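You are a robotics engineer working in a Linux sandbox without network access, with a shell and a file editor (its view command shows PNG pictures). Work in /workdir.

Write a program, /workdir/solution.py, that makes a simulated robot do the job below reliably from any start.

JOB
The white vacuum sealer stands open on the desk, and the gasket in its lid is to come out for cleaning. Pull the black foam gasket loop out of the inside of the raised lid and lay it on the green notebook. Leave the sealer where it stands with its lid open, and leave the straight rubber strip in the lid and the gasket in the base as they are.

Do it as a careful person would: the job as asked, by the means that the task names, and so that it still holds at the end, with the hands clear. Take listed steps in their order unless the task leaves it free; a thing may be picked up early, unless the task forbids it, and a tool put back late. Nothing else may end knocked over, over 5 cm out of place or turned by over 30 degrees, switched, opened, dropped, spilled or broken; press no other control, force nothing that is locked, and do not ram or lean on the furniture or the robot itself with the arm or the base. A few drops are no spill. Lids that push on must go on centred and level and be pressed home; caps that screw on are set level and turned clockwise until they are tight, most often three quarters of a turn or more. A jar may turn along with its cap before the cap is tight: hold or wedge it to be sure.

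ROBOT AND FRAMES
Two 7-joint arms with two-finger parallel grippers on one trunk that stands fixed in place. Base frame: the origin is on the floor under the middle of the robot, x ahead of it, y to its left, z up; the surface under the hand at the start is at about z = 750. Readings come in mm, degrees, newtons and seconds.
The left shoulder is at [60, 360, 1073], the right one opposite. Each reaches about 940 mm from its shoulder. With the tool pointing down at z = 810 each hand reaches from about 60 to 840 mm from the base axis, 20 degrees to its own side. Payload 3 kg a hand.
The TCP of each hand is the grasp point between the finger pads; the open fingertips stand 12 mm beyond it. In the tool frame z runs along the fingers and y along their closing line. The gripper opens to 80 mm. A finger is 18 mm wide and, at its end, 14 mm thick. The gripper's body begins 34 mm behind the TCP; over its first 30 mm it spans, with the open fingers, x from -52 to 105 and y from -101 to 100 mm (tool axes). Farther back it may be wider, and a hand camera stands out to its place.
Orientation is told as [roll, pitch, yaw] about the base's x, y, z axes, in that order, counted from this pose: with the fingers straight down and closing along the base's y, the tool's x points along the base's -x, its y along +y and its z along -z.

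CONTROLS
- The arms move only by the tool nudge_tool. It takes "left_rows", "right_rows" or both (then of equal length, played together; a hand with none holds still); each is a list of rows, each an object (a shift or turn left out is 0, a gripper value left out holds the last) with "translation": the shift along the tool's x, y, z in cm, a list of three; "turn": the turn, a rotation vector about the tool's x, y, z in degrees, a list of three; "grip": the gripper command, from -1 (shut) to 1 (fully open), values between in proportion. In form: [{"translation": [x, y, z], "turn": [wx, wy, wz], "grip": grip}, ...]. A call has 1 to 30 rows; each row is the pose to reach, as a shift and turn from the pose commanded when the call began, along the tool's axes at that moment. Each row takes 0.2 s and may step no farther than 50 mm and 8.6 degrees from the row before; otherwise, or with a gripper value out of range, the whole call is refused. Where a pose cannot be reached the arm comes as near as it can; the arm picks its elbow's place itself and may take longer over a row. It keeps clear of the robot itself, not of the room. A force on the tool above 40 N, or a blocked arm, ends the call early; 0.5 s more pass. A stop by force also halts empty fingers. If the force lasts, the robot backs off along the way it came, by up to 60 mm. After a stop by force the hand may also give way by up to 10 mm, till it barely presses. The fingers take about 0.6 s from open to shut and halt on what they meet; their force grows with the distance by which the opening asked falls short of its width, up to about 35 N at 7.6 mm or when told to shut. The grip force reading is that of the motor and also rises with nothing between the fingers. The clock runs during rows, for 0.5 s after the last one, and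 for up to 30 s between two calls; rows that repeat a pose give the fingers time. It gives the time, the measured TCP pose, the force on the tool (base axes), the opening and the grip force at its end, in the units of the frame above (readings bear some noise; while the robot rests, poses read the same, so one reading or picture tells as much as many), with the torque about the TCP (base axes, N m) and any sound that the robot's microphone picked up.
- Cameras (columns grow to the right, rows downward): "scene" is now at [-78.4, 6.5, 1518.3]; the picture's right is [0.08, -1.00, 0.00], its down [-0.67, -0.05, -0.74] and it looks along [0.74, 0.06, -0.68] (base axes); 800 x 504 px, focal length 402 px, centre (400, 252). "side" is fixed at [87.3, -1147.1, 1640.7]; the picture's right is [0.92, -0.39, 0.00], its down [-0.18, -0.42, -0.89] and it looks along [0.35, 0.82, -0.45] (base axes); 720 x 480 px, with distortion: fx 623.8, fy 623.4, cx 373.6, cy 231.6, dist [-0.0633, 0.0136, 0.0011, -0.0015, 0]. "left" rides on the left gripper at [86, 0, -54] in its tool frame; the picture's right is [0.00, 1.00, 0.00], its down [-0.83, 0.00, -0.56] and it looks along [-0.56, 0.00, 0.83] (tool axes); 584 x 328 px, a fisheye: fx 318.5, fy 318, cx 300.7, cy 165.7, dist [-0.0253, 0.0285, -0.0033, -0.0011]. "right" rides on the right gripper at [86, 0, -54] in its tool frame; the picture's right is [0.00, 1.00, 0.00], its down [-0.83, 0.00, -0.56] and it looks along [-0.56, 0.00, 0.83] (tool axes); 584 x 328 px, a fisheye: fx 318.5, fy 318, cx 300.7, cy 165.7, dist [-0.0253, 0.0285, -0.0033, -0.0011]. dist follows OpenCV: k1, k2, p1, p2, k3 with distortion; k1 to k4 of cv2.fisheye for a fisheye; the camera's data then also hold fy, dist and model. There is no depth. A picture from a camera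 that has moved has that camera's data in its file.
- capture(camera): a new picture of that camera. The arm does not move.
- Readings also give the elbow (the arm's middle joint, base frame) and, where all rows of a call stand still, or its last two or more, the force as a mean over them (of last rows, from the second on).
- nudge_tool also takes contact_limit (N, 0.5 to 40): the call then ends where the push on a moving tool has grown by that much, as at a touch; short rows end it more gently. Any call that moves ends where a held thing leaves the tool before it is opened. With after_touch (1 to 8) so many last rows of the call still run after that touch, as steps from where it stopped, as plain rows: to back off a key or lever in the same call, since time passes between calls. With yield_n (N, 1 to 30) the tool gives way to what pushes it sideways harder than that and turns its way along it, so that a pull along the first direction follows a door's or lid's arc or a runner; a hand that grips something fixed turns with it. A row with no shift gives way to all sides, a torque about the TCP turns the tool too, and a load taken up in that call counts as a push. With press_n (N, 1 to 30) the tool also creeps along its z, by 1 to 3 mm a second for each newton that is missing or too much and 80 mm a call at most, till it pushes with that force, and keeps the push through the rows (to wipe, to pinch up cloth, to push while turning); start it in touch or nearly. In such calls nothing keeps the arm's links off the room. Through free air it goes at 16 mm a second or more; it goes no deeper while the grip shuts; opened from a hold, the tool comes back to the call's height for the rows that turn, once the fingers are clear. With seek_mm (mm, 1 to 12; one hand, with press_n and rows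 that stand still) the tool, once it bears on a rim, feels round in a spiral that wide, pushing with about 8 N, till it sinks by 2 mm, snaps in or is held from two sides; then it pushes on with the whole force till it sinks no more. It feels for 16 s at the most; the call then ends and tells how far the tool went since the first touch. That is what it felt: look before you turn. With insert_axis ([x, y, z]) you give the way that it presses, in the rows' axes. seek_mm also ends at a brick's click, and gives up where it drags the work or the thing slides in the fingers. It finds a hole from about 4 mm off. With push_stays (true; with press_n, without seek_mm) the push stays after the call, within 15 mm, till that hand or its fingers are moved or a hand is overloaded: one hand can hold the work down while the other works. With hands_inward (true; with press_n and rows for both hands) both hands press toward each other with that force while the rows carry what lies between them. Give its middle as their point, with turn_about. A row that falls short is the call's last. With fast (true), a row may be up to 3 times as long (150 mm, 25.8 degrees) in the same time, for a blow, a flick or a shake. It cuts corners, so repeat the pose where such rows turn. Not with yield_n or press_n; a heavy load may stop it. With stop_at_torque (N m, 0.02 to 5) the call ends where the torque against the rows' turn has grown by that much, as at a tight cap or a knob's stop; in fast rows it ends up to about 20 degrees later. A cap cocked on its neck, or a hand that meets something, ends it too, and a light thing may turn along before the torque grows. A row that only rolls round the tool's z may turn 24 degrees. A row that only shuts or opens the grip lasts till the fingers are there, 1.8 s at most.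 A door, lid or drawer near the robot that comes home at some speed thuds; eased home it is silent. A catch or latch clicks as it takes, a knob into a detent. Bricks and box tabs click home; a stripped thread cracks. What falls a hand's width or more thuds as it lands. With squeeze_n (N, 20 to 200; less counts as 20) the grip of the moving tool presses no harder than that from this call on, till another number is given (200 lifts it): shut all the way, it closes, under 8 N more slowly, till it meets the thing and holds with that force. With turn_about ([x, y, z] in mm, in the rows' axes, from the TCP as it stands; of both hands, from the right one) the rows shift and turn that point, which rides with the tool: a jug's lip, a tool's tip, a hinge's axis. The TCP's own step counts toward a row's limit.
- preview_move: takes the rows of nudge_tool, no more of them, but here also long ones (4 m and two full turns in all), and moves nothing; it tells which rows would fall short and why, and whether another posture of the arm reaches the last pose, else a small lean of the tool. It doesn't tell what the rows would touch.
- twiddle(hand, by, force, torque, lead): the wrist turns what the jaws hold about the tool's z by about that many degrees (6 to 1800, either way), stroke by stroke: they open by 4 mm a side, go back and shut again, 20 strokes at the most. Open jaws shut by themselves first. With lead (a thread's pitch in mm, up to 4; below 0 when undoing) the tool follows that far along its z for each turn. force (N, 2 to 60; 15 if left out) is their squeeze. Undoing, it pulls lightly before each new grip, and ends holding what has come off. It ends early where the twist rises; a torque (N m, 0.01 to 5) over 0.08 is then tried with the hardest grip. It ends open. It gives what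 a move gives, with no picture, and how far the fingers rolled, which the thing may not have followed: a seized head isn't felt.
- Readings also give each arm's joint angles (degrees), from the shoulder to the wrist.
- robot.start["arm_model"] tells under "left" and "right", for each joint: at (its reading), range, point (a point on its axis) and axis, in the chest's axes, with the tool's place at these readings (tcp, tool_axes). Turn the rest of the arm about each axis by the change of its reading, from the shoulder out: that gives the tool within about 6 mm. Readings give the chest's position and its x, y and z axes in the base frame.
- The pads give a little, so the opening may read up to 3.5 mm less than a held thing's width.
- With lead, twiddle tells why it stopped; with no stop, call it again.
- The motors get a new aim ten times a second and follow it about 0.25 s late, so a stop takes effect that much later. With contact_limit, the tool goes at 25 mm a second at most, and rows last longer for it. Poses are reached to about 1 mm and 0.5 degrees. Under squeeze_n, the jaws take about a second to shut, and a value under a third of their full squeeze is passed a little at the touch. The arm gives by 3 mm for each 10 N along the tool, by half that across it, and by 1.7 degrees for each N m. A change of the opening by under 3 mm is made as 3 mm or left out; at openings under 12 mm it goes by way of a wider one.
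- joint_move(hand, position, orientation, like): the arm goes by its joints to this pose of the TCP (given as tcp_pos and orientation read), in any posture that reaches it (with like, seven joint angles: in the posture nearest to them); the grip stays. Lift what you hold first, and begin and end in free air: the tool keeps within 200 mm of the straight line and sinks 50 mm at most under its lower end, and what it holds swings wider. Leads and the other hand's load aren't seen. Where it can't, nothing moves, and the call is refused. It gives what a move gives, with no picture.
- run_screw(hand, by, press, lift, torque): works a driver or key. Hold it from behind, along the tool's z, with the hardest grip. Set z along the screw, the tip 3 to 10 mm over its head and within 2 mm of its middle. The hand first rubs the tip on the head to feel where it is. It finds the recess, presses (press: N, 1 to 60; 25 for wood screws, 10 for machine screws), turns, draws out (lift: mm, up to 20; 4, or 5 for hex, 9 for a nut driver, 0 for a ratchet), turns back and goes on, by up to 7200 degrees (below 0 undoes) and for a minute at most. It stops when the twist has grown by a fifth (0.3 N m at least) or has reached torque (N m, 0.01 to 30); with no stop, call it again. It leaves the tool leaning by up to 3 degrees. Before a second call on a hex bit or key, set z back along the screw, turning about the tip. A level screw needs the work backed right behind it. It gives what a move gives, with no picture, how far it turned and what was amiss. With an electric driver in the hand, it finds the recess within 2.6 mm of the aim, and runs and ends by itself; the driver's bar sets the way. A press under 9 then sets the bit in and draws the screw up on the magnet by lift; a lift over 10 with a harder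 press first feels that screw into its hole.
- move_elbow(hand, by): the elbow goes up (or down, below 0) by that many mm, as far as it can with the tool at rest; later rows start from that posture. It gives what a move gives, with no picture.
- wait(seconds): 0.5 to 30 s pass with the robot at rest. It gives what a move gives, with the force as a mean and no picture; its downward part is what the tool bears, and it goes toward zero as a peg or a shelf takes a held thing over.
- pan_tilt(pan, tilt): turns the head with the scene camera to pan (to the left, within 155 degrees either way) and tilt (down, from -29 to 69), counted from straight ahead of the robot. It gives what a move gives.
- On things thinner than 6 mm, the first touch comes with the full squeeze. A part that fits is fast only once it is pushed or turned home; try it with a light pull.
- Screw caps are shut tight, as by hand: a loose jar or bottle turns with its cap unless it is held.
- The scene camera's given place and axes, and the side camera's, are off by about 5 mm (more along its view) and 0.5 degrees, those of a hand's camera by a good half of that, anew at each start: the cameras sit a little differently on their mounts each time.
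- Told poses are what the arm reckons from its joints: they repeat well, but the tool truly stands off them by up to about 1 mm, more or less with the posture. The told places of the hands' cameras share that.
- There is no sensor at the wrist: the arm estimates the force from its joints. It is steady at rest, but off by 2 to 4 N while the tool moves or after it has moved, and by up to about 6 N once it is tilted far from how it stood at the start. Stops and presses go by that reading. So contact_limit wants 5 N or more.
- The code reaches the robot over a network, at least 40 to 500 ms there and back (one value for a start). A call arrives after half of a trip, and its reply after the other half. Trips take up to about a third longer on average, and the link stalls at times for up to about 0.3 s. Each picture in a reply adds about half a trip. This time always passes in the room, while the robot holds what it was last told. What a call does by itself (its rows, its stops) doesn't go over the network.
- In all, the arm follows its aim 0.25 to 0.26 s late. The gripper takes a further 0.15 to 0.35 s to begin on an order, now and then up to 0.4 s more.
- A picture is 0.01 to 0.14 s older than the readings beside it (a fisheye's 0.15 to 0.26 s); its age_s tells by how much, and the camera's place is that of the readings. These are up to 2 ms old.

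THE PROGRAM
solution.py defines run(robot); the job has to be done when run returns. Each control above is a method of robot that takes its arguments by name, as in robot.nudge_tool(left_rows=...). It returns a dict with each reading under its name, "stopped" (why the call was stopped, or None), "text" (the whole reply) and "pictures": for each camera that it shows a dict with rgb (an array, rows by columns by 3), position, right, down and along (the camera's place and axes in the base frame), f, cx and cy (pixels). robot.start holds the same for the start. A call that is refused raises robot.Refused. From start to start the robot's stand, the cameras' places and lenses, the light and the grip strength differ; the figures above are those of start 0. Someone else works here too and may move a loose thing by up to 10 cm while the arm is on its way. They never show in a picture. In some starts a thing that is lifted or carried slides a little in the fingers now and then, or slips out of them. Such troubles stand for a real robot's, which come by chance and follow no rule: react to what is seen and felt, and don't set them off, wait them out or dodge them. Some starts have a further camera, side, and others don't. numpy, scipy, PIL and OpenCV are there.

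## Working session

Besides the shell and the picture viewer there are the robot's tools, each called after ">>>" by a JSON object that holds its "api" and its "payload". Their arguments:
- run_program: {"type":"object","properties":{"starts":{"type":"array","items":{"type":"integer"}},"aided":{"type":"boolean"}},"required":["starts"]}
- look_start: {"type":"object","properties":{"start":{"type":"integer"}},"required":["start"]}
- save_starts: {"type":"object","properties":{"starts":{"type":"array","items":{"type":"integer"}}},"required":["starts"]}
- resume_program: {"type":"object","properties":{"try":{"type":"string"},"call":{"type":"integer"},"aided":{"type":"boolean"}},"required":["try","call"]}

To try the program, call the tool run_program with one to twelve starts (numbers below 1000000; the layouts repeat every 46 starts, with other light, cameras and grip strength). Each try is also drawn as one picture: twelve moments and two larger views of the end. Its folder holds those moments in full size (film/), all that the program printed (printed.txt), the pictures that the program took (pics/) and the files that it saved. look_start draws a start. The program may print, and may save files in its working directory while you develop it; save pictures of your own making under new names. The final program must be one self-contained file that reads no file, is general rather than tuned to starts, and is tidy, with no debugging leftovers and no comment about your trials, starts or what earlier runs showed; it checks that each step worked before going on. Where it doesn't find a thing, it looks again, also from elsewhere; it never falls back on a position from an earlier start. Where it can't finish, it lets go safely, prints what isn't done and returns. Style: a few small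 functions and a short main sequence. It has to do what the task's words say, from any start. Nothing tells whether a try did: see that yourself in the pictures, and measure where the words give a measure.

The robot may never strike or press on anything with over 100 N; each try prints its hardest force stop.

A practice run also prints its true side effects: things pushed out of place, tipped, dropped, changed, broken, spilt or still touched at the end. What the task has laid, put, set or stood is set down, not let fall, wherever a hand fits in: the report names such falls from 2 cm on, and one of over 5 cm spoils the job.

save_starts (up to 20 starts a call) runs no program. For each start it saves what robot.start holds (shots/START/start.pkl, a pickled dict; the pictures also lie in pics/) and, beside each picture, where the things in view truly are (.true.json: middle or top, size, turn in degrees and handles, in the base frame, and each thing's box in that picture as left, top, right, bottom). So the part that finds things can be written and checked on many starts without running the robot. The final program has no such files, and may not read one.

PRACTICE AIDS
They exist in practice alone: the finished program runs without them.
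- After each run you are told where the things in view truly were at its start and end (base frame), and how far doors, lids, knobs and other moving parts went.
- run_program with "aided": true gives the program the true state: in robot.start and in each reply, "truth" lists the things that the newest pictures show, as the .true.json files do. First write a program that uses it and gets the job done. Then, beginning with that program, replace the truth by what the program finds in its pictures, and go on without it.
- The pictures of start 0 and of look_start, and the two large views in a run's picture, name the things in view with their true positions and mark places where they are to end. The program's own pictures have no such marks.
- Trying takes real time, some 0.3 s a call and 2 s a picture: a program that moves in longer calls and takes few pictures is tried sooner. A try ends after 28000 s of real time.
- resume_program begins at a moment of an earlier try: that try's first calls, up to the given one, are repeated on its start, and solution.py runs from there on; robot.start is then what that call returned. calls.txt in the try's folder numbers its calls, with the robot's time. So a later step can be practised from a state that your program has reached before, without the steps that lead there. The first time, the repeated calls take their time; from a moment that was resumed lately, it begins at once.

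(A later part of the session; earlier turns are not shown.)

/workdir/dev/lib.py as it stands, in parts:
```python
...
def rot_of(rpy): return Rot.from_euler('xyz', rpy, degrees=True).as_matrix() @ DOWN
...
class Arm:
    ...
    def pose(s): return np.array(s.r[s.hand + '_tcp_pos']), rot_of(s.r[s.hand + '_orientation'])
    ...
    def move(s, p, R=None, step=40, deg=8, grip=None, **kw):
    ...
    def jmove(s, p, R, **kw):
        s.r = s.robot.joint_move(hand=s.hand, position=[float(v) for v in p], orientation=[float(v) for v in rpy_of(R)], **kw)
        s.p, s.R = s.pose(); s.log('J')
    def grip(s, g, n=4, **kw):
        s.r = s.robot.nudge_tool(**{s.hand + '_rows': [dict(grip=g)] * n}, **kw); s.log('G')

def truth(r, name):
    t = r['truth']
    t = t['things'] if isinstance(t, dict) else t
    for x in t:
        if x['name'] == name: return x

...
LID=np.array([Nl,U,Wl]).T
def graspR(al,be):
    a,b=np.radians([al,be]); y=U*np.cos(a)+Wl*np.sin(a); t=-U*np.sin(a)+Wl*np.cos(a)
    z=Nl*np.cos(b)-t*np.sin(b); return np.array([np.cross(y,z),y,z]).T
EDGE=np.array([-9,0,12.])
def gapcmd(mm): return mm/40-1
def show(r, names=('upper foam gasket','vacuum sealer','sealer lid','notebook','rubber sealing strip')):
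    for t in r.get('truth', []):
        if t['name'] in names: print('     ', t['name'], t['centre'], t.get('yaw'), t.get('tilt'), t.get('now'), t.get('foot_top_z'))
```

View /tmp/a.png

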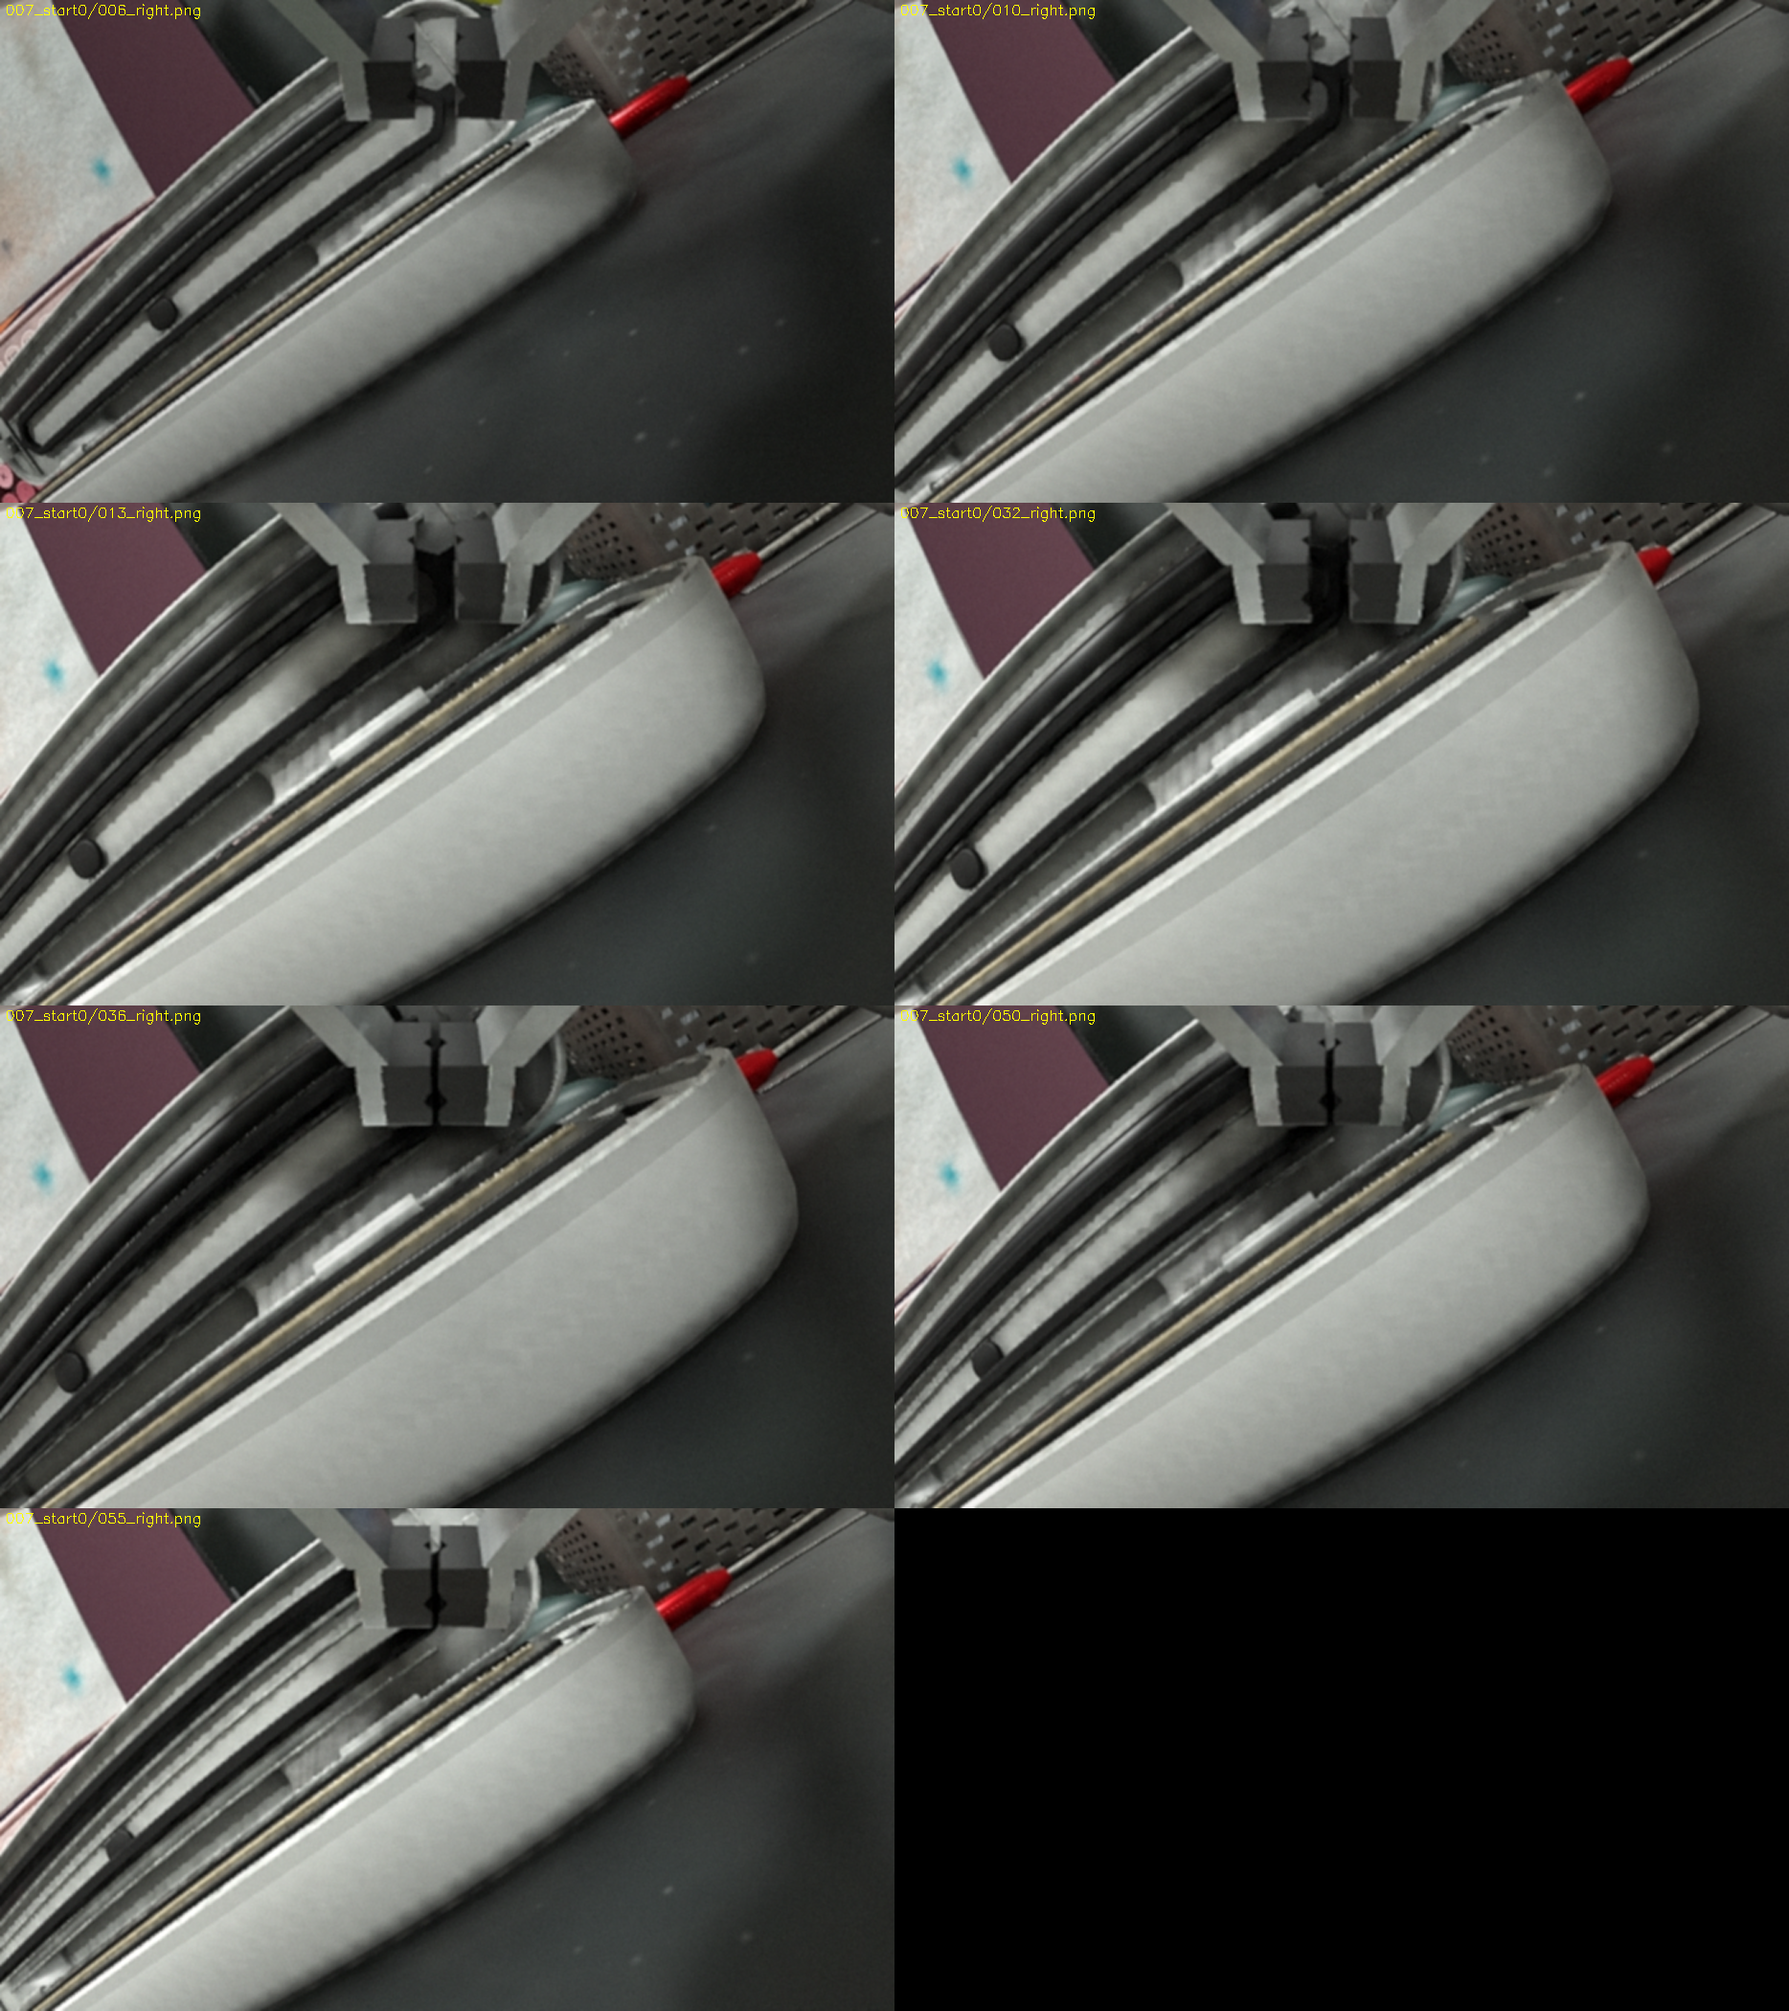

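View /workdir/runs/007_start0/film.png

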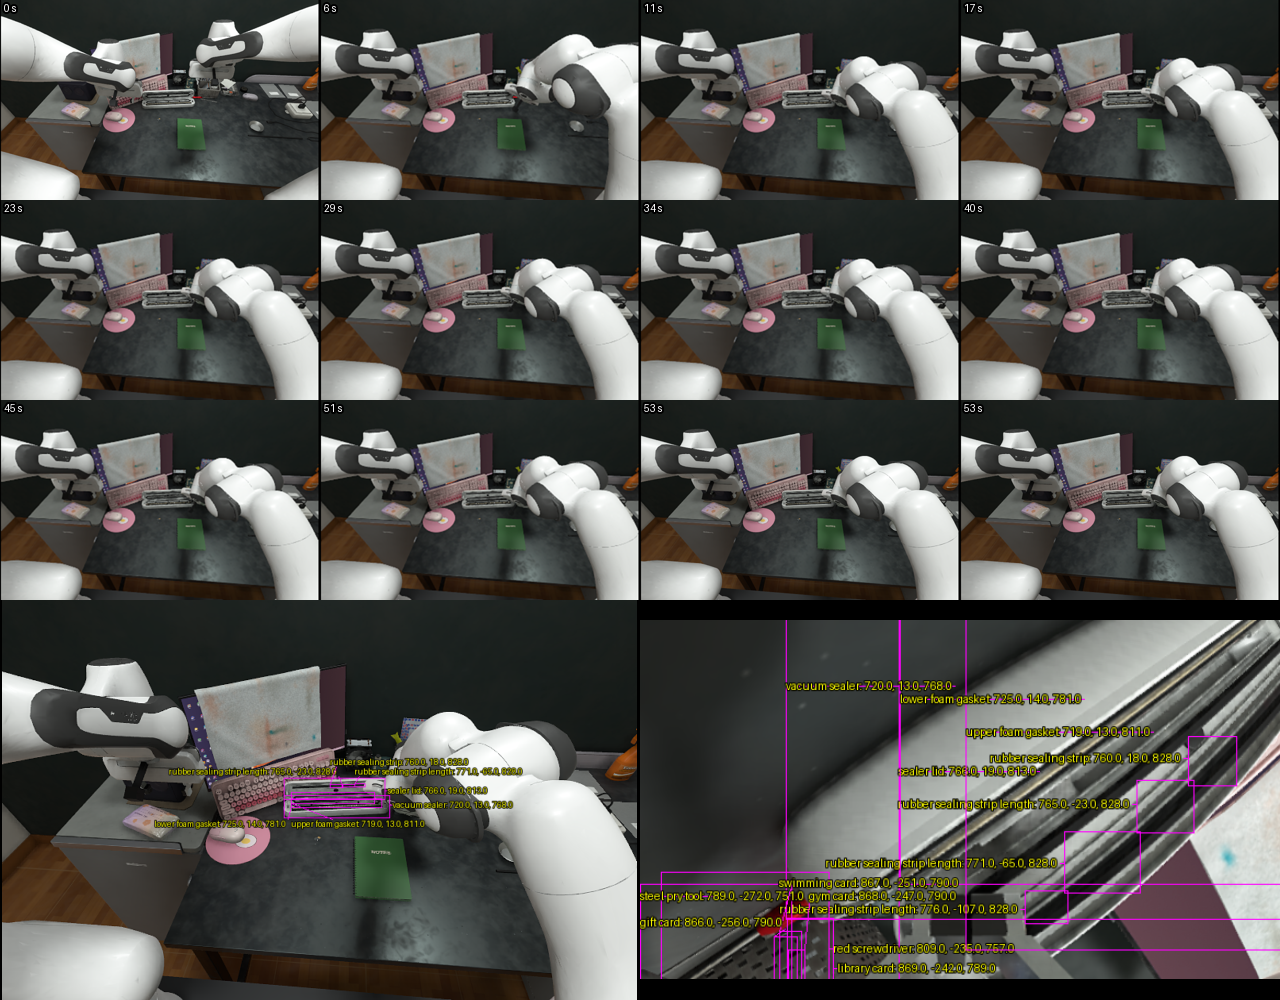

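```bash
cd /workdir && cat > dev/e4.py <<'EOF'
def run(robot):
    o = np.array(truth(robot.start, 'sealer lid')['pivot'])
    L = Arm(robot, 'left'); A = Arm(robot, 'right')
    A.log = lambda *a: None
    L.move([450, 400, 1050])
    ang = [93.0]
    def frame(): return Rot.from_rotvec(U * np.radians(ang[0] - 93)).as_matrix()
    def at(n, u, w, R): return o + frame() @ LID @ np.array([n, -u, w]) - R @ EDGE
    def lid():
        t = truth(A.r, 'sealer lid')
        if t is None: t = truth(robot.capture(camera='scene'), 'sealer lid')
        return t['now']
    R = graspR(35, 42)
    A.jmove(at(-90, 142, 110, R), R, like=[35, 50, -25, 95, 125, 28, -75])
    A.move(at(-60, 142, 20, R), R, grip=gapcmd(8))
    gap0 = 8
    for al, be, u, w, gap in PROBES:
        R = graspR(al, be)
        A.move(at(-22, u, w, R), R, grip=gapcmd(gap))
        if gap != gap0: A.grip(gapcmd(gap), 6); gap0 = gap
        A.move(at(-3, u, w, R), R, step=6)
        for n in np.arange(-1, 10, 1.0):
            A.move(at(n, u, w, R), R)
            a = lid()
            if a > ang[0] + 0.15: break
        ang[0] = a
        A.r = robot.wait(seconds=0.5)
        ang[0] = lid()
        p, Rm = A.pose()
        print('PROBE', al, be, u, w, gap, 'gap', A.r['right_finger_gap'], 'edge', np.round((frame() @ LID).T @ (p + Rm @ EDGE - o), 1), 'lid', ang[0], truth(A.r, 'upper foam gasket')['centre'])
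        A.move(at(-22, u, w, R), R, step=10)
PROBES = [(35,42,142,19.5,8),(35,42,140.5,19.5,8),(35,42,140.5,18,8),(35,42,139,18,8),(39,42,140.5,18,8),(35,35,140.5,18,8),(35,48,140.5,18,8),(30,42,140.5,19,8)]
EOF
cat dev/lib.py dev/e4.py > solution.py
```

```text
(no output)
```

>>> {"api": "run_program", "payload": {"starts": [0], "aided": true}}

```text
start 0: the program ran to its end; ended at 118 s after 101 calls; force stops 0; side effects: none; picture: runs/008_start0/film.png
truly, at the start (base frame, mm): sealer lid middle [763.0, 18.0, 815.0], turned to 93.0 degrees (shut 0.0, open 93.0); pink mouse top button middle [581.0, 367.0, 783.0], slid to -0.0 (shut 0.0, open 1.0); function one key middle [683.0, 355.0, 861.0], slid to -0.0 (shut 0.0, open 3.0); escape key middle [662.0, 387.0, 861.0], slid to -0.0 (shut 0.0, open 3.0); function two key middle [693.0, 339.0, 861.0], slid to -0.0 (shut 0.0, open 3.0); round mouse mat middle [568.0, 317.0, 751.0], turned -90.0 degrees; function three key middle [703.0, 323.0, 861.0], slid to -0.0 (shut 0.0, open 3.0); pink mouse middle [579.0, 355.0, 769.0], turned -8.0 degrees; one key middle [668.0, 368.0, 840.0], slid to -0.0 (shut 0.0, open 3.0); two key middle [678.0, 352.0, 840.0], slid to -0.0 (shut 0.0, open 3.0); function four key middle [713.0, 307.0, 861.0], slid to -0.0 (shut 0.0, open 3.0); grave key middle [658.0, 384.0, 840.0], slid to -0.0 (shut 0.0, open 3.0); three key middle [688.0, 336.0, 840.0], slid to -0.0 (shut 0.0, open 3.0); rubber sealing strip length middle [771.0, -108.0, 829.0], turned to -0.0 degrees (shut 0.0, open 50.0); four key middle [699.0, 320.0, 840.0], slid to -0.0 (shut 0.0, open 3.0); pink mouse left button middle [570.0, 389.0, 774.0], slid to -0.0 (shut 0.0, open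 1.0)
truly, at the end (base frame, mm): sealer lid middle [773.0, 21.0, 813.0], turned to 100.0 degrees (shut 0.0, open 93.0); right release button middle [760.0, -164.0, 768.0], slid to -0.0 (shut 0.0, open 3.0); rubber sealing strip length middle [790.0, -104.0, 828.0], turned to 0.0 degrees (shut 0.0, open 50.0); rubber sealing strip length middle [782.0, -63.0, 828.0], turned to -0.1 degrees (shut 0.0, open 50.0); red screwdriver middle [809.0, -235.0, 757.0], turned -178.0 degrees; leather key sleeve middle [834.0, -132.0, 754.0], turned -90.0 degrees; rubber sealing strip length middle [774.0, -22.0, 828.0], turned to -0.0 degrees (shut 0.0, open 50.0); lower foam gasket middle [731.0, 13.0, 781.0], turned -79.0 degrees; vacuum sealer middle [726.0, 12.0, 768.0], turned -79.0 degrees; upper foam gasket middle [763.0, 19.0, 808.0], turned -79.0 degrees; controller left stick middle [889.0, -129.0, 797.0], turned to -0.0 degrees (shut 0.0, open 22.0); rubber sealing strip middle [766.0, 20.0, 828.0], turned -79.0 degrees; steel pry tool middle [789.0, -272.0, 751.0], turned -104.0 degrees; library card middle [869.0, -242.0, 789.0], turned -95.0 degrees; gym card middle [868.0, -247.0, 790.0], turned -95.0 degrees; swimming card middle [867.0, -251.0, 790.0], turned -95.0 degrees
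truly, parts that move: sealer lid turns from 0 (shut) to 93 (open) degrees: 93 at the start, 93 to 100 on the way, 100 at the end; pink mouse top button slides from 0 (shut) to 1 (open) mm: -0 at the start, -0 to -0 on the way, -0 at the end; function one key slides from 0 (shut) to 3 (open) mm: -0 at the start, -0 to -0 on the way, -0 at the end; escape key slides from 0 (shut) to 3 (open) mm: -0 at the start, -0 to -0 on the way, -0 at the end; function two key slides from 0 (shut) to 3 (open) mm: -0 at the start, -0 to -0 on the way, -0 at the end; function three key slides from 0 (shut) to 3 (open) mm: -0 at the start, -0 to -0 on the way, -0 at the end; one key slides from 0 (shut) to 3 (open) mm: -0 at the start, -0 to -0 on the way, -0 at the end; two key slides from 0 (shut) to 3 (open) mm: -0 at the start, -0 to -0 on the way, -0 at the end
 left t 1.7 [449.8, 400.1, 1049.8] [-0.2, -0.1, 0.0] F [-0.6, 0.0, -2.3] gap 80.2 0.1 q [0.1, -26.2, -5.9, 148.5, -2.8, 57.5, -3.7] stop None []
PROBE 35 42 142 19.5 8 gap 8.7 edge [   2.8 -143.3   20.1] lid 93.8 [754.0, 16.0, 809.0]
PROBE 35 42 140.5 19.5 8 gap 8.7 edge [   2.6 -141.8   20.5] lid 94.8 [755.0, 17.0, 809.0]
PROBE 35 42 140.5 18 8 gap 8.7 edge [  -2.4 -141.1   18.7] lid 100.0 [757.0, 17.0, 808.0]
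PROBE 35 42 139 18 8 gap 8.7 edge [   9.5 -140.8   18.5] lid 100.0 [761.0, 18.0, 806.0]
PROBE 39 42 140.5 18 8 gap 8.7 edge [   9.5 -142.3   18.9] lid 100.0 [762.0, 18.0, 806.0]
PROBE 35 35 140.5 18 8 gap 8.0 edge [   8.6 -142.2   22.8] lid 100.0 [775.0, 21.0, 803.0]
PROBE 35 48 140.5 18 8 gap 8.4 edge [   9.4 -142.    20.3] lid 100.0 [772.0, 21.0, 804.0]
PROBE 30 42 140.5 19 8 gap 8.7 edge [   9.4 -143.3   20. ] lid 100.0 [763.0, 19.0, 808.0]
```

```bash
cd /workdir && python3 -c "
import cv2,numpy as np
ims=[]
for s in range(12):
  i=cv2.imread(f'shots/{s}/pics/000_right.png')
  ims.append(cv2.resize(np.hstack([i[225:328,120:210],i[225:328,390:480]]),None,fx=3.3,fy=3.3,interpolation=cv2.INTER_CUBIC))
cv2.imwrite('/tmp/a.png',np.vstack([np.hstack(ims[r*3:r*3+3]) for r in range(4)]))
"
```

```text
(no output)
```

View /tmp/a.png

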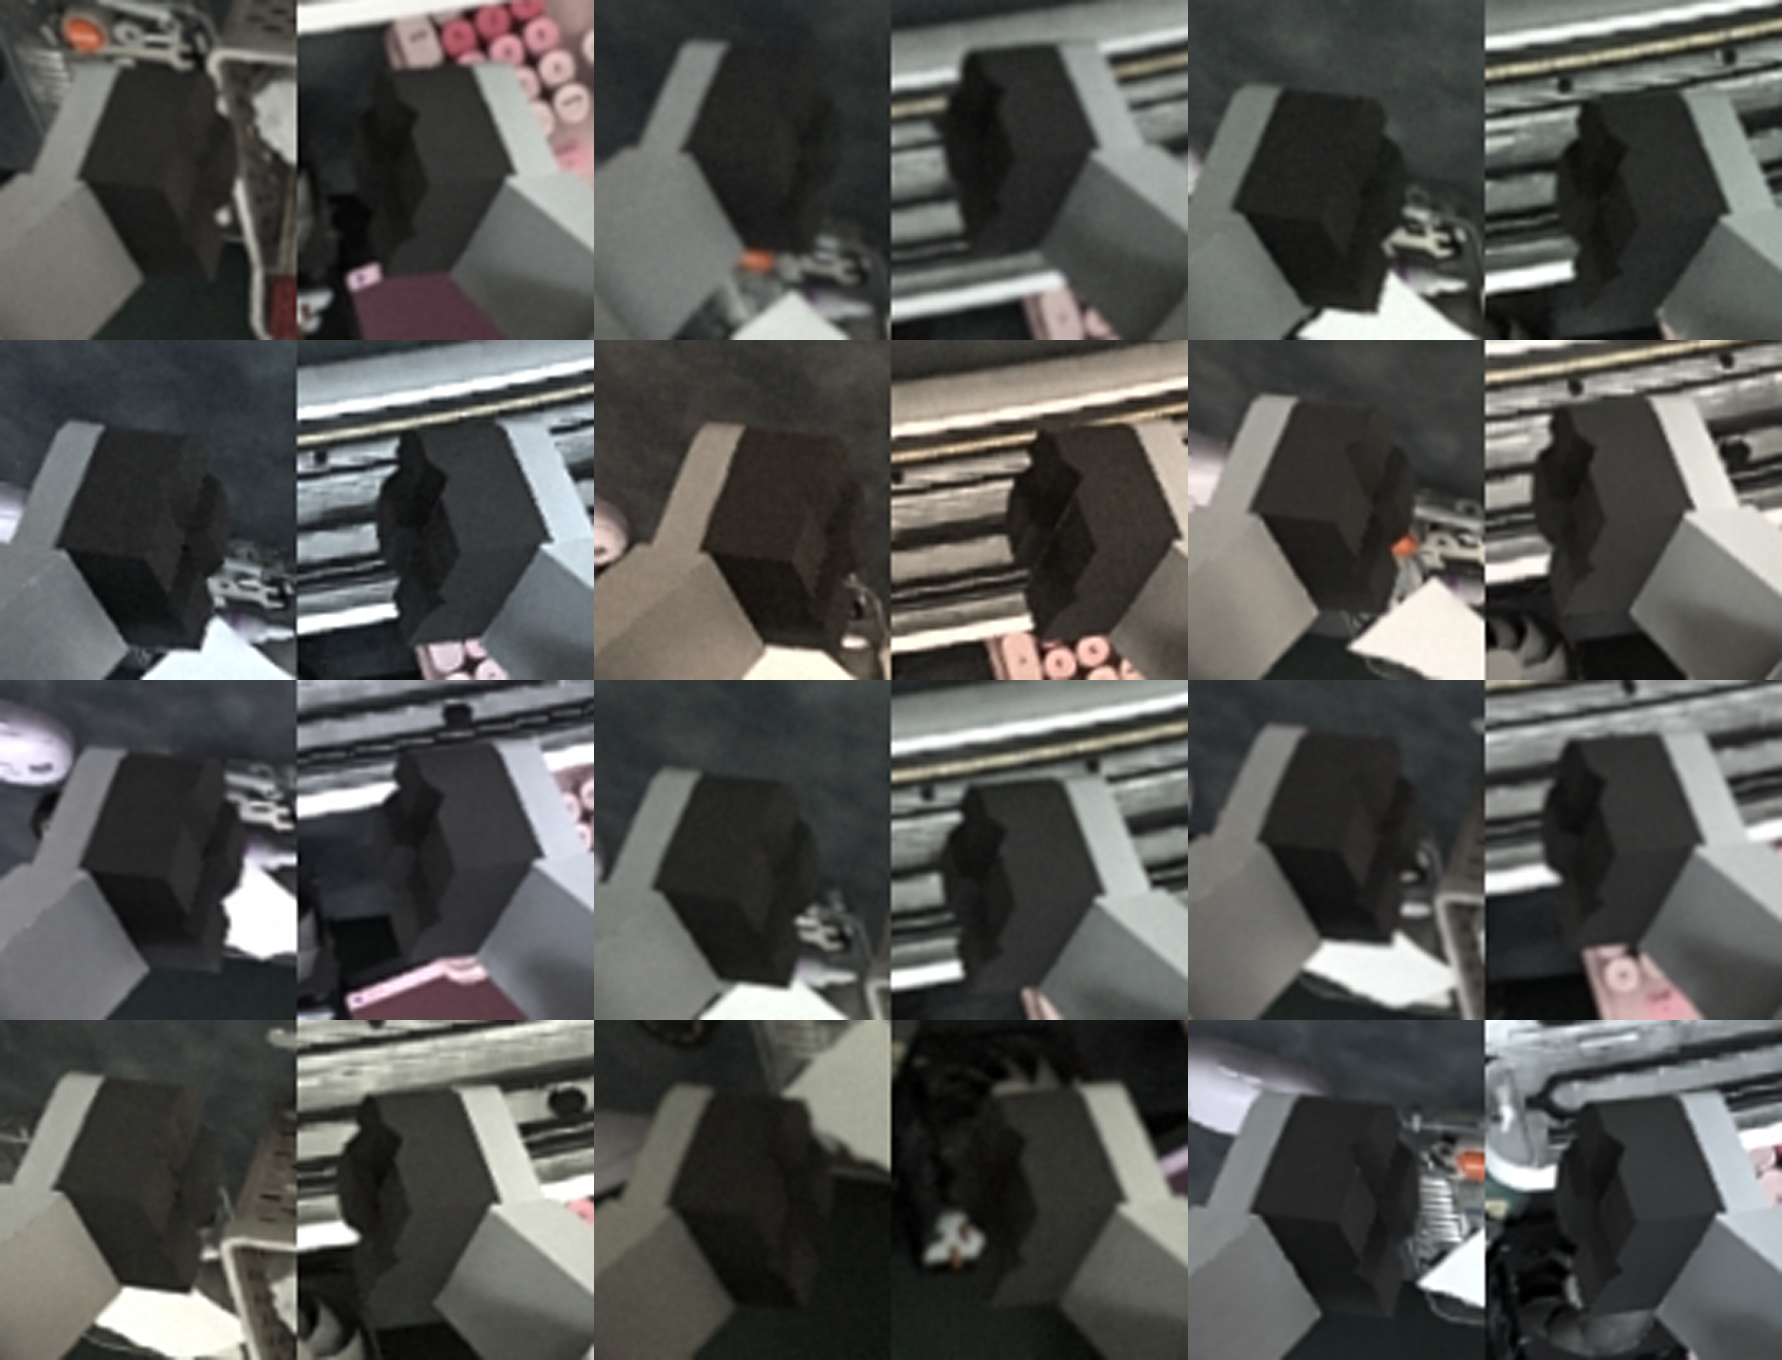

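```bash
cd /workdir && cat > dev/e4.py <<'EOF'
def run(robot):
    o = np.array(truth(robot.start, 'sealer lid')['pivot'])
    L = Arm(robot, 'left'); A = Arm(robot, 'right')
    A.log = lambda *a: None
    L.move([450, 400, 1050])
    ang = [93.0]
    def frame(): return Rot.from_rotvec(U * np.radians(ang[0] - 93)).as_matrix()
    def at(n, u, w, R): return o + frame() @ LID @ np.array([n, -u, w]) - R @ EDGE
    def lid():
        t = truth(A.r, 'sealer lid')
        if t is None: t = truth(robot.capture(camera='scene'), 'sealer lid')
        return t['now']
    def say(tag):
        p, Rm = A.pose()
        print(tag, A.r['time_s'], 'edge', np.round((frame() @ LID).T @ (p + Rm @ EDGE - o), 1), 'lid', lid(), A.r['right_finger_gap'], A.r['right_ft_force'])
    R = graspR(35, 42)
    A.jmove(at(-90, 142, 110, R), R, like=[35, 50, -25, 95, 125, 28, -75])
    A.move(at(-60, 142, 20, R), R, grip=gapcmd(8))
    A.r = robot.wait(seconds=1); A.p, A.R = A.pose()
    for al, be, u, w in PROBES:
        R = graspR(al, be)
        A.move(at(-22, u, w, R), R); say('back')
        A.move(at(-3, u, w, R), R, step=4); say('near')
        for n in np.arange(-1, 8, 0.5):
            A.move(at(n, u, w, R), R); say('  step')
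            a = lid()
            if a > ang[0] + 0.15: break
        A.r = robot.wait(seconds=1); say('PROBE %s' % ((al, be, u, w),))
        ang[0] = lid()
        robot.capture(camera='right')
        A.move(at(-22, u, w, R), R, step=5); say('out')
        if ang[0] > 99: break
PROBES = [(35,42,143,20),(35,42,141.5,20),(35,42,141,18.5),(35,42,140,18.5),(35,42,140,17),(35,42,138.5,17)]
EOF
cat dev/lib.py dev/e4.py > solution.py
```

```text
(no output)
```

>>> {"api": "run_program", "payload": {"starts": [0], "aided": true}}

```text
start 0: the program ran to its end; ended at 59 s after 46 calls; force stops 0; side effects: none; picture: runs/009_start0/film.png
truly, at the start (base frame, mm): sealer lid middle [763.0, 18.0, 815.0], turned to 93.0 degrees (shut 0.0, open 93.0); pink mouse top button middle [581.0, 367.0, 783.0], slid to -0.0 (shut 0.0, open 1.0); function one key middle [683.0, 355.0, 861.0], slid to -0.0 (shut 0.0, open 3.0); escape key middle [662.0, 387.0, 861.0], slid to -0.0 (shut 0.0, open 3.0); function two key middle [693.0, 339.0, 861.0], slid to -0.0 (shut 0.0, open 3.0); round mouse mat middle [568.0, 317.0, 751.0], turned -90.0 degrees; function three key middle [703.0, 323.0, 861.0], slid to -0.0 (shut 0.0, open 3.0); pink mouse middle [579.0, 355.0, 769.0], turned -8.0 degrees; one key middle [668.0, 368.0, 840.0], slid to -0.0 (shut 0.0, open 3.0); two key middle [678.0, 352.0, 840.0], slid to -0.0 (shut 0.0, open 3.0); function four key middle [713.0, 307.0, 861.0], slid to -0.0 (shut 0.0, open 3.0); grave key middle [658.0, 384.0, 840.0], slid to -0.0 (shut 0.0, open 3.0); three key middle [688.0, 336.0, 840.0], slid to -0.0 (shut 0.0, open 3.0); rubber sealing strip length middle [771.0, -108.0, 829.0], turned to -0.0 degrees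 (shut 0.0, open 50.0); four key middle [699.0, 320.0, 840.0], slid to -0.0 (shut 0.0, open 3.0); pink mouse left button middle [570.0, 389.0, 774.0], slid to -0.0 (shut 0.0, open 1.0)
truly, at the end (base frame, mm): sealer lid middle [765.0, 19.0, 813.0], turned to 99.9 degrees (shut 0.0, open 93.0); rubber sealing strip length middle [778.0, -107.0, 828.0], turned to -0.0 degrees (shut 0.0, open 50.0); right release button middle [747.0, -165.0, 768.0], slid to -0.0 (shut 0.0, open 3.0); rubber sealing strip length middle [772.0, -65.0, 828.0], turned to -0.1 degrees (shut 0.0, open 50.0); rubber sealing strip length middle [765.0, -24.0, 828.0], turned to 0.1 degrees (shut 0.0, open 50.0); red screwdriver middle [809.0, -235.0, 757.0], turned -178.0 degrees; leather key sleeve middle [834.0, -132.0, 754.0], turned -90.0 degrees; lower foam gasket middle [723.0, 12.0, 781.0], turned -81.0 degrees; upper foam gasket middle [755.0, 17.0, 808.0], turned -81.0 degrees; vacuum sealer middle [718.0, 11.0, 768.0], turned -81.0 degrees; rubber sealing strip middle [758.0, 18.0, 828.0], turned -81.0 degrees; controller left stick middle [889.0, -129.0, 797.0], turned to -0.0 degrees (shut 0.0, open 22.0); steel pry tool middle [789.0, -272.0, 751.0], turned -104.0 degrees; library card middle [869.0, -242.0, 789.0], turned -95.0 degrees; gym card middle [868.0, -247.0, 790.0], turned -95.0 degrees; swimming card middle [867.0, -251.0, 790.0], turned -95.0 degrees
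truly, parts that move: sealer lid turns from 0 (shut) to 93 (open) degrees: 93 at the start, 93 to 100 on the way, 99.9 at the end; pink mouse top button slides from 0 (shut) to 1 (open) mm: -0 at the start, -0 to -0 on the way, -0 at the end; function one key slides from 0 (shut) to 3 (open) mm: -0 at the start, -0 to -0 on the way, -0 at the end; escape key slides from 0 (shut) to 3 (open) mm: -0 at the start, -0 to -0 on the way, -0 at the end; function two key slides from 0 (shut) to 3 (open) mm: -0 at the start, -0 to -0 on the way, -0 at the end; function three key slides from 0 (shut) to 3 (open) mm: -0 at the start, -0 to -0 on the way, -0 at the end; one key slides from 0 (shut) to 3 (open) mm: -0 at the start, -0 to -0 on the way, -0 at the end; two key slides from 0 (shut) to 3 (open) mm: -0 at the start, -0 to -0 on the way, -0 at the end
7 [-0.1, -0.4, 0.6]
  step 14.9 edge [   0.  -142.8   19.4] lid 93.0 8.7 [0.7, 0.6, 0.3]
  step 15.9 edge [   0.  -142.7   19.6] lid 93.0 8.7 [0.6, 0.7, 0.4]
  step 16.9 edge [   0.9 -142.5   19.8] lid 93.0 8.7 [0.2, 0.4, 1.4]
  step 17.9 edge [   0.9 -142.4   19.9] lid 93.0 8.7 [0.2, 0.4, 1.4]
  step 18.9 edge [   1.8 -142.6   19.4] lid 93.0 8.7 [-0.1, 0.0, 1.2]
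  step 19.9 edge [   1.8 -142.5   19.5] lid 93.0 8.7 [0.0, 0.0, 1.2]
  step 20.9 edge [   2.6 -142.9   19.7] lid 93.2 8.7 [-1.0, -0.5, 1.3]
PROBE (35, 42, 143, 20) 22.7 edge [   2.7 -142.8   19.8] lid 93.3 8.7 [-1.0, -0.5, 1.4]
out 24.9 edge [ -21.5 -142.8   19.9] lid 93.3 8.7 [-0.2, -1.8, 0.1]
back 25.9 edge [ -21.8 -141.5   19.9] lid 93.3 8.7 [0.1, -1.8, -0.3]
near 27.8 edge [  -2.9 -141.    19.4] lid 93.3 8.7 [1.0, -2.6, -1.5]
  step 28.7 edge [  -0.9 -141.3   19.3] lid 93.3 8.7 [1.7, -1.0, -1.4]
  step 29.7 edge [  -0.9 -141.2   19.2] lid 93.3 8.7 [1.8, -1.0, -1.4]
  step 30.8 edge [   0.  -141.3   19.5] lid 93.3 8.7 [0.9, -0.7, -2.7]
  step 31.8 edge [-1.000e-01 -1.412e+02  1.950e+01] lid 93.3 8.7 [0.8, -0.7, -2.6]
  step 32.8 edge [   0.9 -141.2   19.7] lid 93.3 8.7 [-0.2, -0.1, -2.1]
  step 33.8 edge [   1.  -141.1   19.8] lid 93.3 8.7 [-0.2, -0.2, -2.1]
  step 34.8 edge [   2.1 -141.5   19.5] lid 93.4 8.7 [-1.0, -1.0, -2.6]
  step 35.8 edge [   2.1 -141.5   19.6] lid 93.4 8.7 [-1.1, -1.0, -2.6]
  step 36.8 edge [   2.9 -141.6   19.6] lid 93.4 8.7 [-0.7, -1.1, -2.5]
  step 37.9 edge [   2.9 -141.5   19.8] lid 93.4 8.7 [-0.7, -1.1, -2.5]
  step 38.9 edge [   4.1 -141.5   19.7] lid 94.5 8.7 [-1.2, -1.9, -3.0]
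PROBE (35, 42, 141.5, 20) 40.7 edge [   4.1 -141.5   19.8] lid 94.5 8.7 [-1.2, -2.0, -3.2]
out 43.1 edge [ -21.3 -140.8   19.8] lid 94.6 8.7 [-0.9, -2.5, -2.2]
back 44.1 edge [ -22.2 -140.4   17.5] lid 94.6 8.7 [-1.5, -1.4, -0.9]
near 46.0 edge [  -4.7 -140.7   21.4] lid 98.8 8.4 [-6.3, -3.3, 7.0]
  step 47.0 edge [  -2.4 -140.7   21.9] lid 98.8 8.4 [-6.7, -4.0, 8.3]
PROBE (35, 42, 141, 18.5) 48.8 edge [  -2.2 -140.8   21.9] lid 98.8 8.4 [-6.2, -3.8, 8.1]
out 50.8 edge [ -22.4 -140.2   17.7] lid 99.9 8.7 [0.3, -2.3, -2.2]
back 51.8 edge [ -22.2 -139.1   17.6] lid 99.9 8.7 [-0.5, -2.3, -2.7]
near 53.6 edge [  -3.2 -139.5   21.5] lid 100.0 8.4 [-3.3, -0.3, 4.6]
  step 54.6 edge [  -2.  -139.4   21.7] lid 100.0 8.0 [-5.3, -0.9, 6.6]
PROBE (35, 42, 140, 18.5) 56.4 edge [  -1.9 -139.4   21.7] lid 100.0 8.0 [-4.9, -0.7, 6.3]
out 58.7 edge [ -21.9 -139.    17.2] lid 99.9 8.7 [-0.3, -0.2, -1.1]
```

```bash
cd /workdir && cat runs/009*/printed.txt | cut -c1-150
```

```text
 left t 1.7 [449.8, 400.1, 1049.8] [-0.2, -0.1, 0.0] F [-0.6, 0.0, -2.3] gap 80.2 0.1 q [0.1, -26.2, -5.9, 148.5, -2.8, 57.5, -3.7] stop None []
back 10.0 edge [ -21.6 -143.3   19.7] lid 93.0 8.7 [-1.1, -2.5, -1.9]
near 11.8 edge [  -3.3 -143.6   20.1] lid 93.0 8.7 [0.5, -0.7, -0.2]
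  step 12.9 edge [  -1.1 -142.5   20.5] lid 93.0 8.7 [-0.2, -0.3, 0.7]
  step 13.9 edge [  -1.1 -142.5   20.4] lid 93.0 8.7 [-0.1, -0.4, 0.6]
  step 14.9 edge [   0.  -142.8   19.4] lid 93.0 8.7 [0.7, 0.6, 0.3]
  step 15.9 edge [   0.  -142.7   19.6] lid 93.0 8.7 [0.6, 0.7, 0.4]
  step 16.9 edge [   0.9 -142.5   19.8] lid 93.0 8.7 [0.2, 0.4, 1.4]
  step 17.9 edge [   0.9 -142.4   19.9] lid 93.0 8.7 [0.2, 0.4, 1.4]
  step 18.9 edge [   1.8 -142.6   19.4] lid 93.0 8.7 [-0.1, 0.0, 1.2]
  step 19.9 edge [   1.8 -142.5   19.5] lid 93.0 8.7 [0.0, 0.0, 1.2]
  step 20.9 edge [   2.6 -142.9   19.7] lid 93.2 8.7 [-1.0, -0.5, 1.3]
PROBE (35, 42, 143, 20) 22.7 edge [   2.7 -142.8   19.8] lid 93.3 8.7 [-1.0, -0.5, 1.4]
out 24.9 edge [ -21.5 -142.8   19.9] lid 93.3 8.7 [-0.2, -1.8, 0.1]
back 25.9 edge [ -21.8 -141.5   19.9] lid 93.3 8.7 [0.1, -1.8, -0.3]
near 27.8 edge [  -2.9 -141.    19.4] lid 93.3 8.7 [1.0, -2.6, -1.5]
  step 28.7 edge [  -0.9 -141.3   19.3] lid 93.3 8.7 [1.7, -1.0, -1.4]
  step 29.7 edge [  -0.9 -141.2   19.2] lid 93.3 8.7 [1.8, -1.0, -1.4]
  step 30.8 edge [   0.  -141.3   19.5] lid 93.3 8.7 [0.9, -0.7, -2.7]
  step 31.8 edge [-1.000e-01 -1.412e+02  1.950e+01] lid 93.3 8.7 [0.8, -0.7, -2.6]
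  step 32.8 edge [   0.9 -141.2   19.7] lid 93.3 8.7 [-0.2, -0.1, -2.1]
  step 33.8 edge [   1.  -141.1   19.8] lid 93.3 8.7 [-0.2, -0.2, -2.1]
  step 34.8 edge [   2.1 -141.5   19.5] lid 93.4 8.7 [-1.0, -1.0, -2.6]
  step 35.8 edge [   2.1 -141.5   19.6] lid 93.4 8.7 [-1.1, -1.0, -2.6]
  step 36.8 edge [   2.9 -141.6   19.6] lid 93.4 8.7 [-0.7, -1.1, -2.5]
  step 37.9 edge [   2.9 -141.5   19.8] lid 93.4 8.7 [-0.7, -1.1, -2.5]
  step 38.9 edge [   4.1 -141.5   19.7] lid 94.5 8.7 [-1.2, -1.9, -3.0]
PROBE (35, 42, 141.5, 20) 40.7 edge [   4.1 -141.5   19.8] lid 94.5 8.7 [-1.2, -2.0, -3.2]
out 43.1 edge [ -21.3 -140.8   19.8] lid 94.6 8.7 [-0.9, -2.5, -2.2]
back 44.1 edge [ -22.2 -140.4   17.5] lid 94.6 8.7 [-1.5, -1.4, -0.9]
near 46.0 edge [  -4.7 -140.7   21.4] lid 98.8 8.4 [-6.3, -3.3, 7.0]
  step 47.0 edge [  -2.4 -140.7   21.9] lid 98.8 8.4 [-6.7, -4.0, 8.3]
PROBE (35, 42, 141, 18.5) 48.8 edge [  -2.2 -140.8   21.9] lid 98.8 8.4 [-6.2, -3.8, 8.1]
out 50.8 edge [ -22.4 -140.2   17.7] lid 99.9 8.7 [0.3, -2.3, -2.2]
back 51.8 edge [ -22.2 -139.1   17.6] lid 99.9 8.7 [-0.5, -2.3, -2.7]
near 53.6 edge [  -3.2 -139.5   21.5] lid 100.0 8.4 [-3.3, -0.3, 4.6]
  step 54.6 edge [  -2.  -139.4   21.7] lid 100.0 8.0 [-5.3, -0.9, 6.6]
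PROBE (35, 42, 140, 18.5) 56.4 edge [  -1.9 -139.4   21.7] lid 100.0 8.0 [-4.9, -0.7, 6.3]
out 58.7 edge [ -21.9 -139.    17.2] lid 99.9 8.7 [-0.3, -0.2, -1.1]
```

```bash
cd /workdir && cat > dev/e5.py <<'EOF'
def run(robot):
    o = np.array(truth(robot.start, 'sealer lid')['pivot'])
    book = o + np.array([490 - 749, -120 - 16, 763 - 784])
    L = Arm(robot, 'left'); A = Arm(robot, 'right')
    L.move([450, 400, 1050])
    R = graspR(35, 44)
    tdir = -U * np.sin(np.radians(35)) + Wl * np.cos(np.radians(35))
    def at(n, u=-142.5, w=20.5): return o + LID @ np.array([n, u, w]) - R @ EDGE
    def where():
        p, Rm = A.pose(); print('   edge', np.round(LID.T @ (p + Rm @ EDGE - o), 1), 'F', np.round(LID.T @ np.array(A.r['right_ft_force']), 1))
    def rest():
        A.r = robot.wait(seconds=0.5); where(); show(A.r, ('upper foam gasket', 'sealer lid'))
    def shot(c='right'):
        rest(); show(robot.capture(camera=c))
    A.jmove(at(-90, w=110), R, like=[35, 50, -25, 95, 125, 28, -75])
    A.move(at(-60) + 15 * tdir, R, grip=gapcmd(8.5))
    A.r = robot.wait(seconds=1); A.p, A.R = A.pose()
    A.move(at(-20) + 8 * tdir, R); shot()
    A.move(at(-2) + 1 * tdir, step=5); rest()
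    A.move(at(4), step=2); shot()
    A.grip(-1); rest()
    p, Rm = A.pose()
    Gc = Rm.T @ (o + LID @ np.array([4.5, 0, 25]) - p); GR = Rm.T @ LID
    A.move(at(-15) + 3 * tdir, step=4); shot()
    A.move(at(-110) + 25 * W, step=20); shot()
    psi = np.radians(27)
    u = np.array([np.cos(psi), np.sin(psi), 0]); F = np.array([-W, u, np.cross(-W, u)]).T
    R2 = F @ GR.T
    def over(h): return book + W * (3 + h) - R2 @ Gc
    A.move(over(35), R2, step=20, deg=5); shot(); show(robot.capture(camera='scene')); show(robot.capture(camera='side'))
    A.move(over(1), R2, step=6); shot()
    A.grip(gapcmd(10)); shot()
    A.move(over(60), R2, step=10); shot()
    A.move(over(150) + [0, -100, 0], R2, grip=1); show(robot.capture(camera='scene'))
    def view(u, pitch, dist, yaw=0):
        R = rot_of([0, pitch, 7.6 + yaw])
        look = R @ np.array([-0.563, 0, 0.826])
        cam = o + U * u + W * 28 - look * dist
        if view.first: A.jmove(cam - R @ np.array([86, 0, -54]) + 60 * W, R, like=[40, 45, -25, 100, -50, 0, 70]); view.first = False
        A.move(cam - R @ np.array([86, 0, -54]), R); robot.wait(seconds=0.5); robot.capture(camera='right')
    view.first = True
    view(-140, -10, 160); view(-140, -30, 150); view(-140, -47, 125); view(-80, -47, 125); view(-20, -47, 125); view(-200, -47, 125); view(-140, -35, 150, 35)
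EOF
cat dev/lib.py dev/e5.py > solution.py
```

```text
(no output)
```

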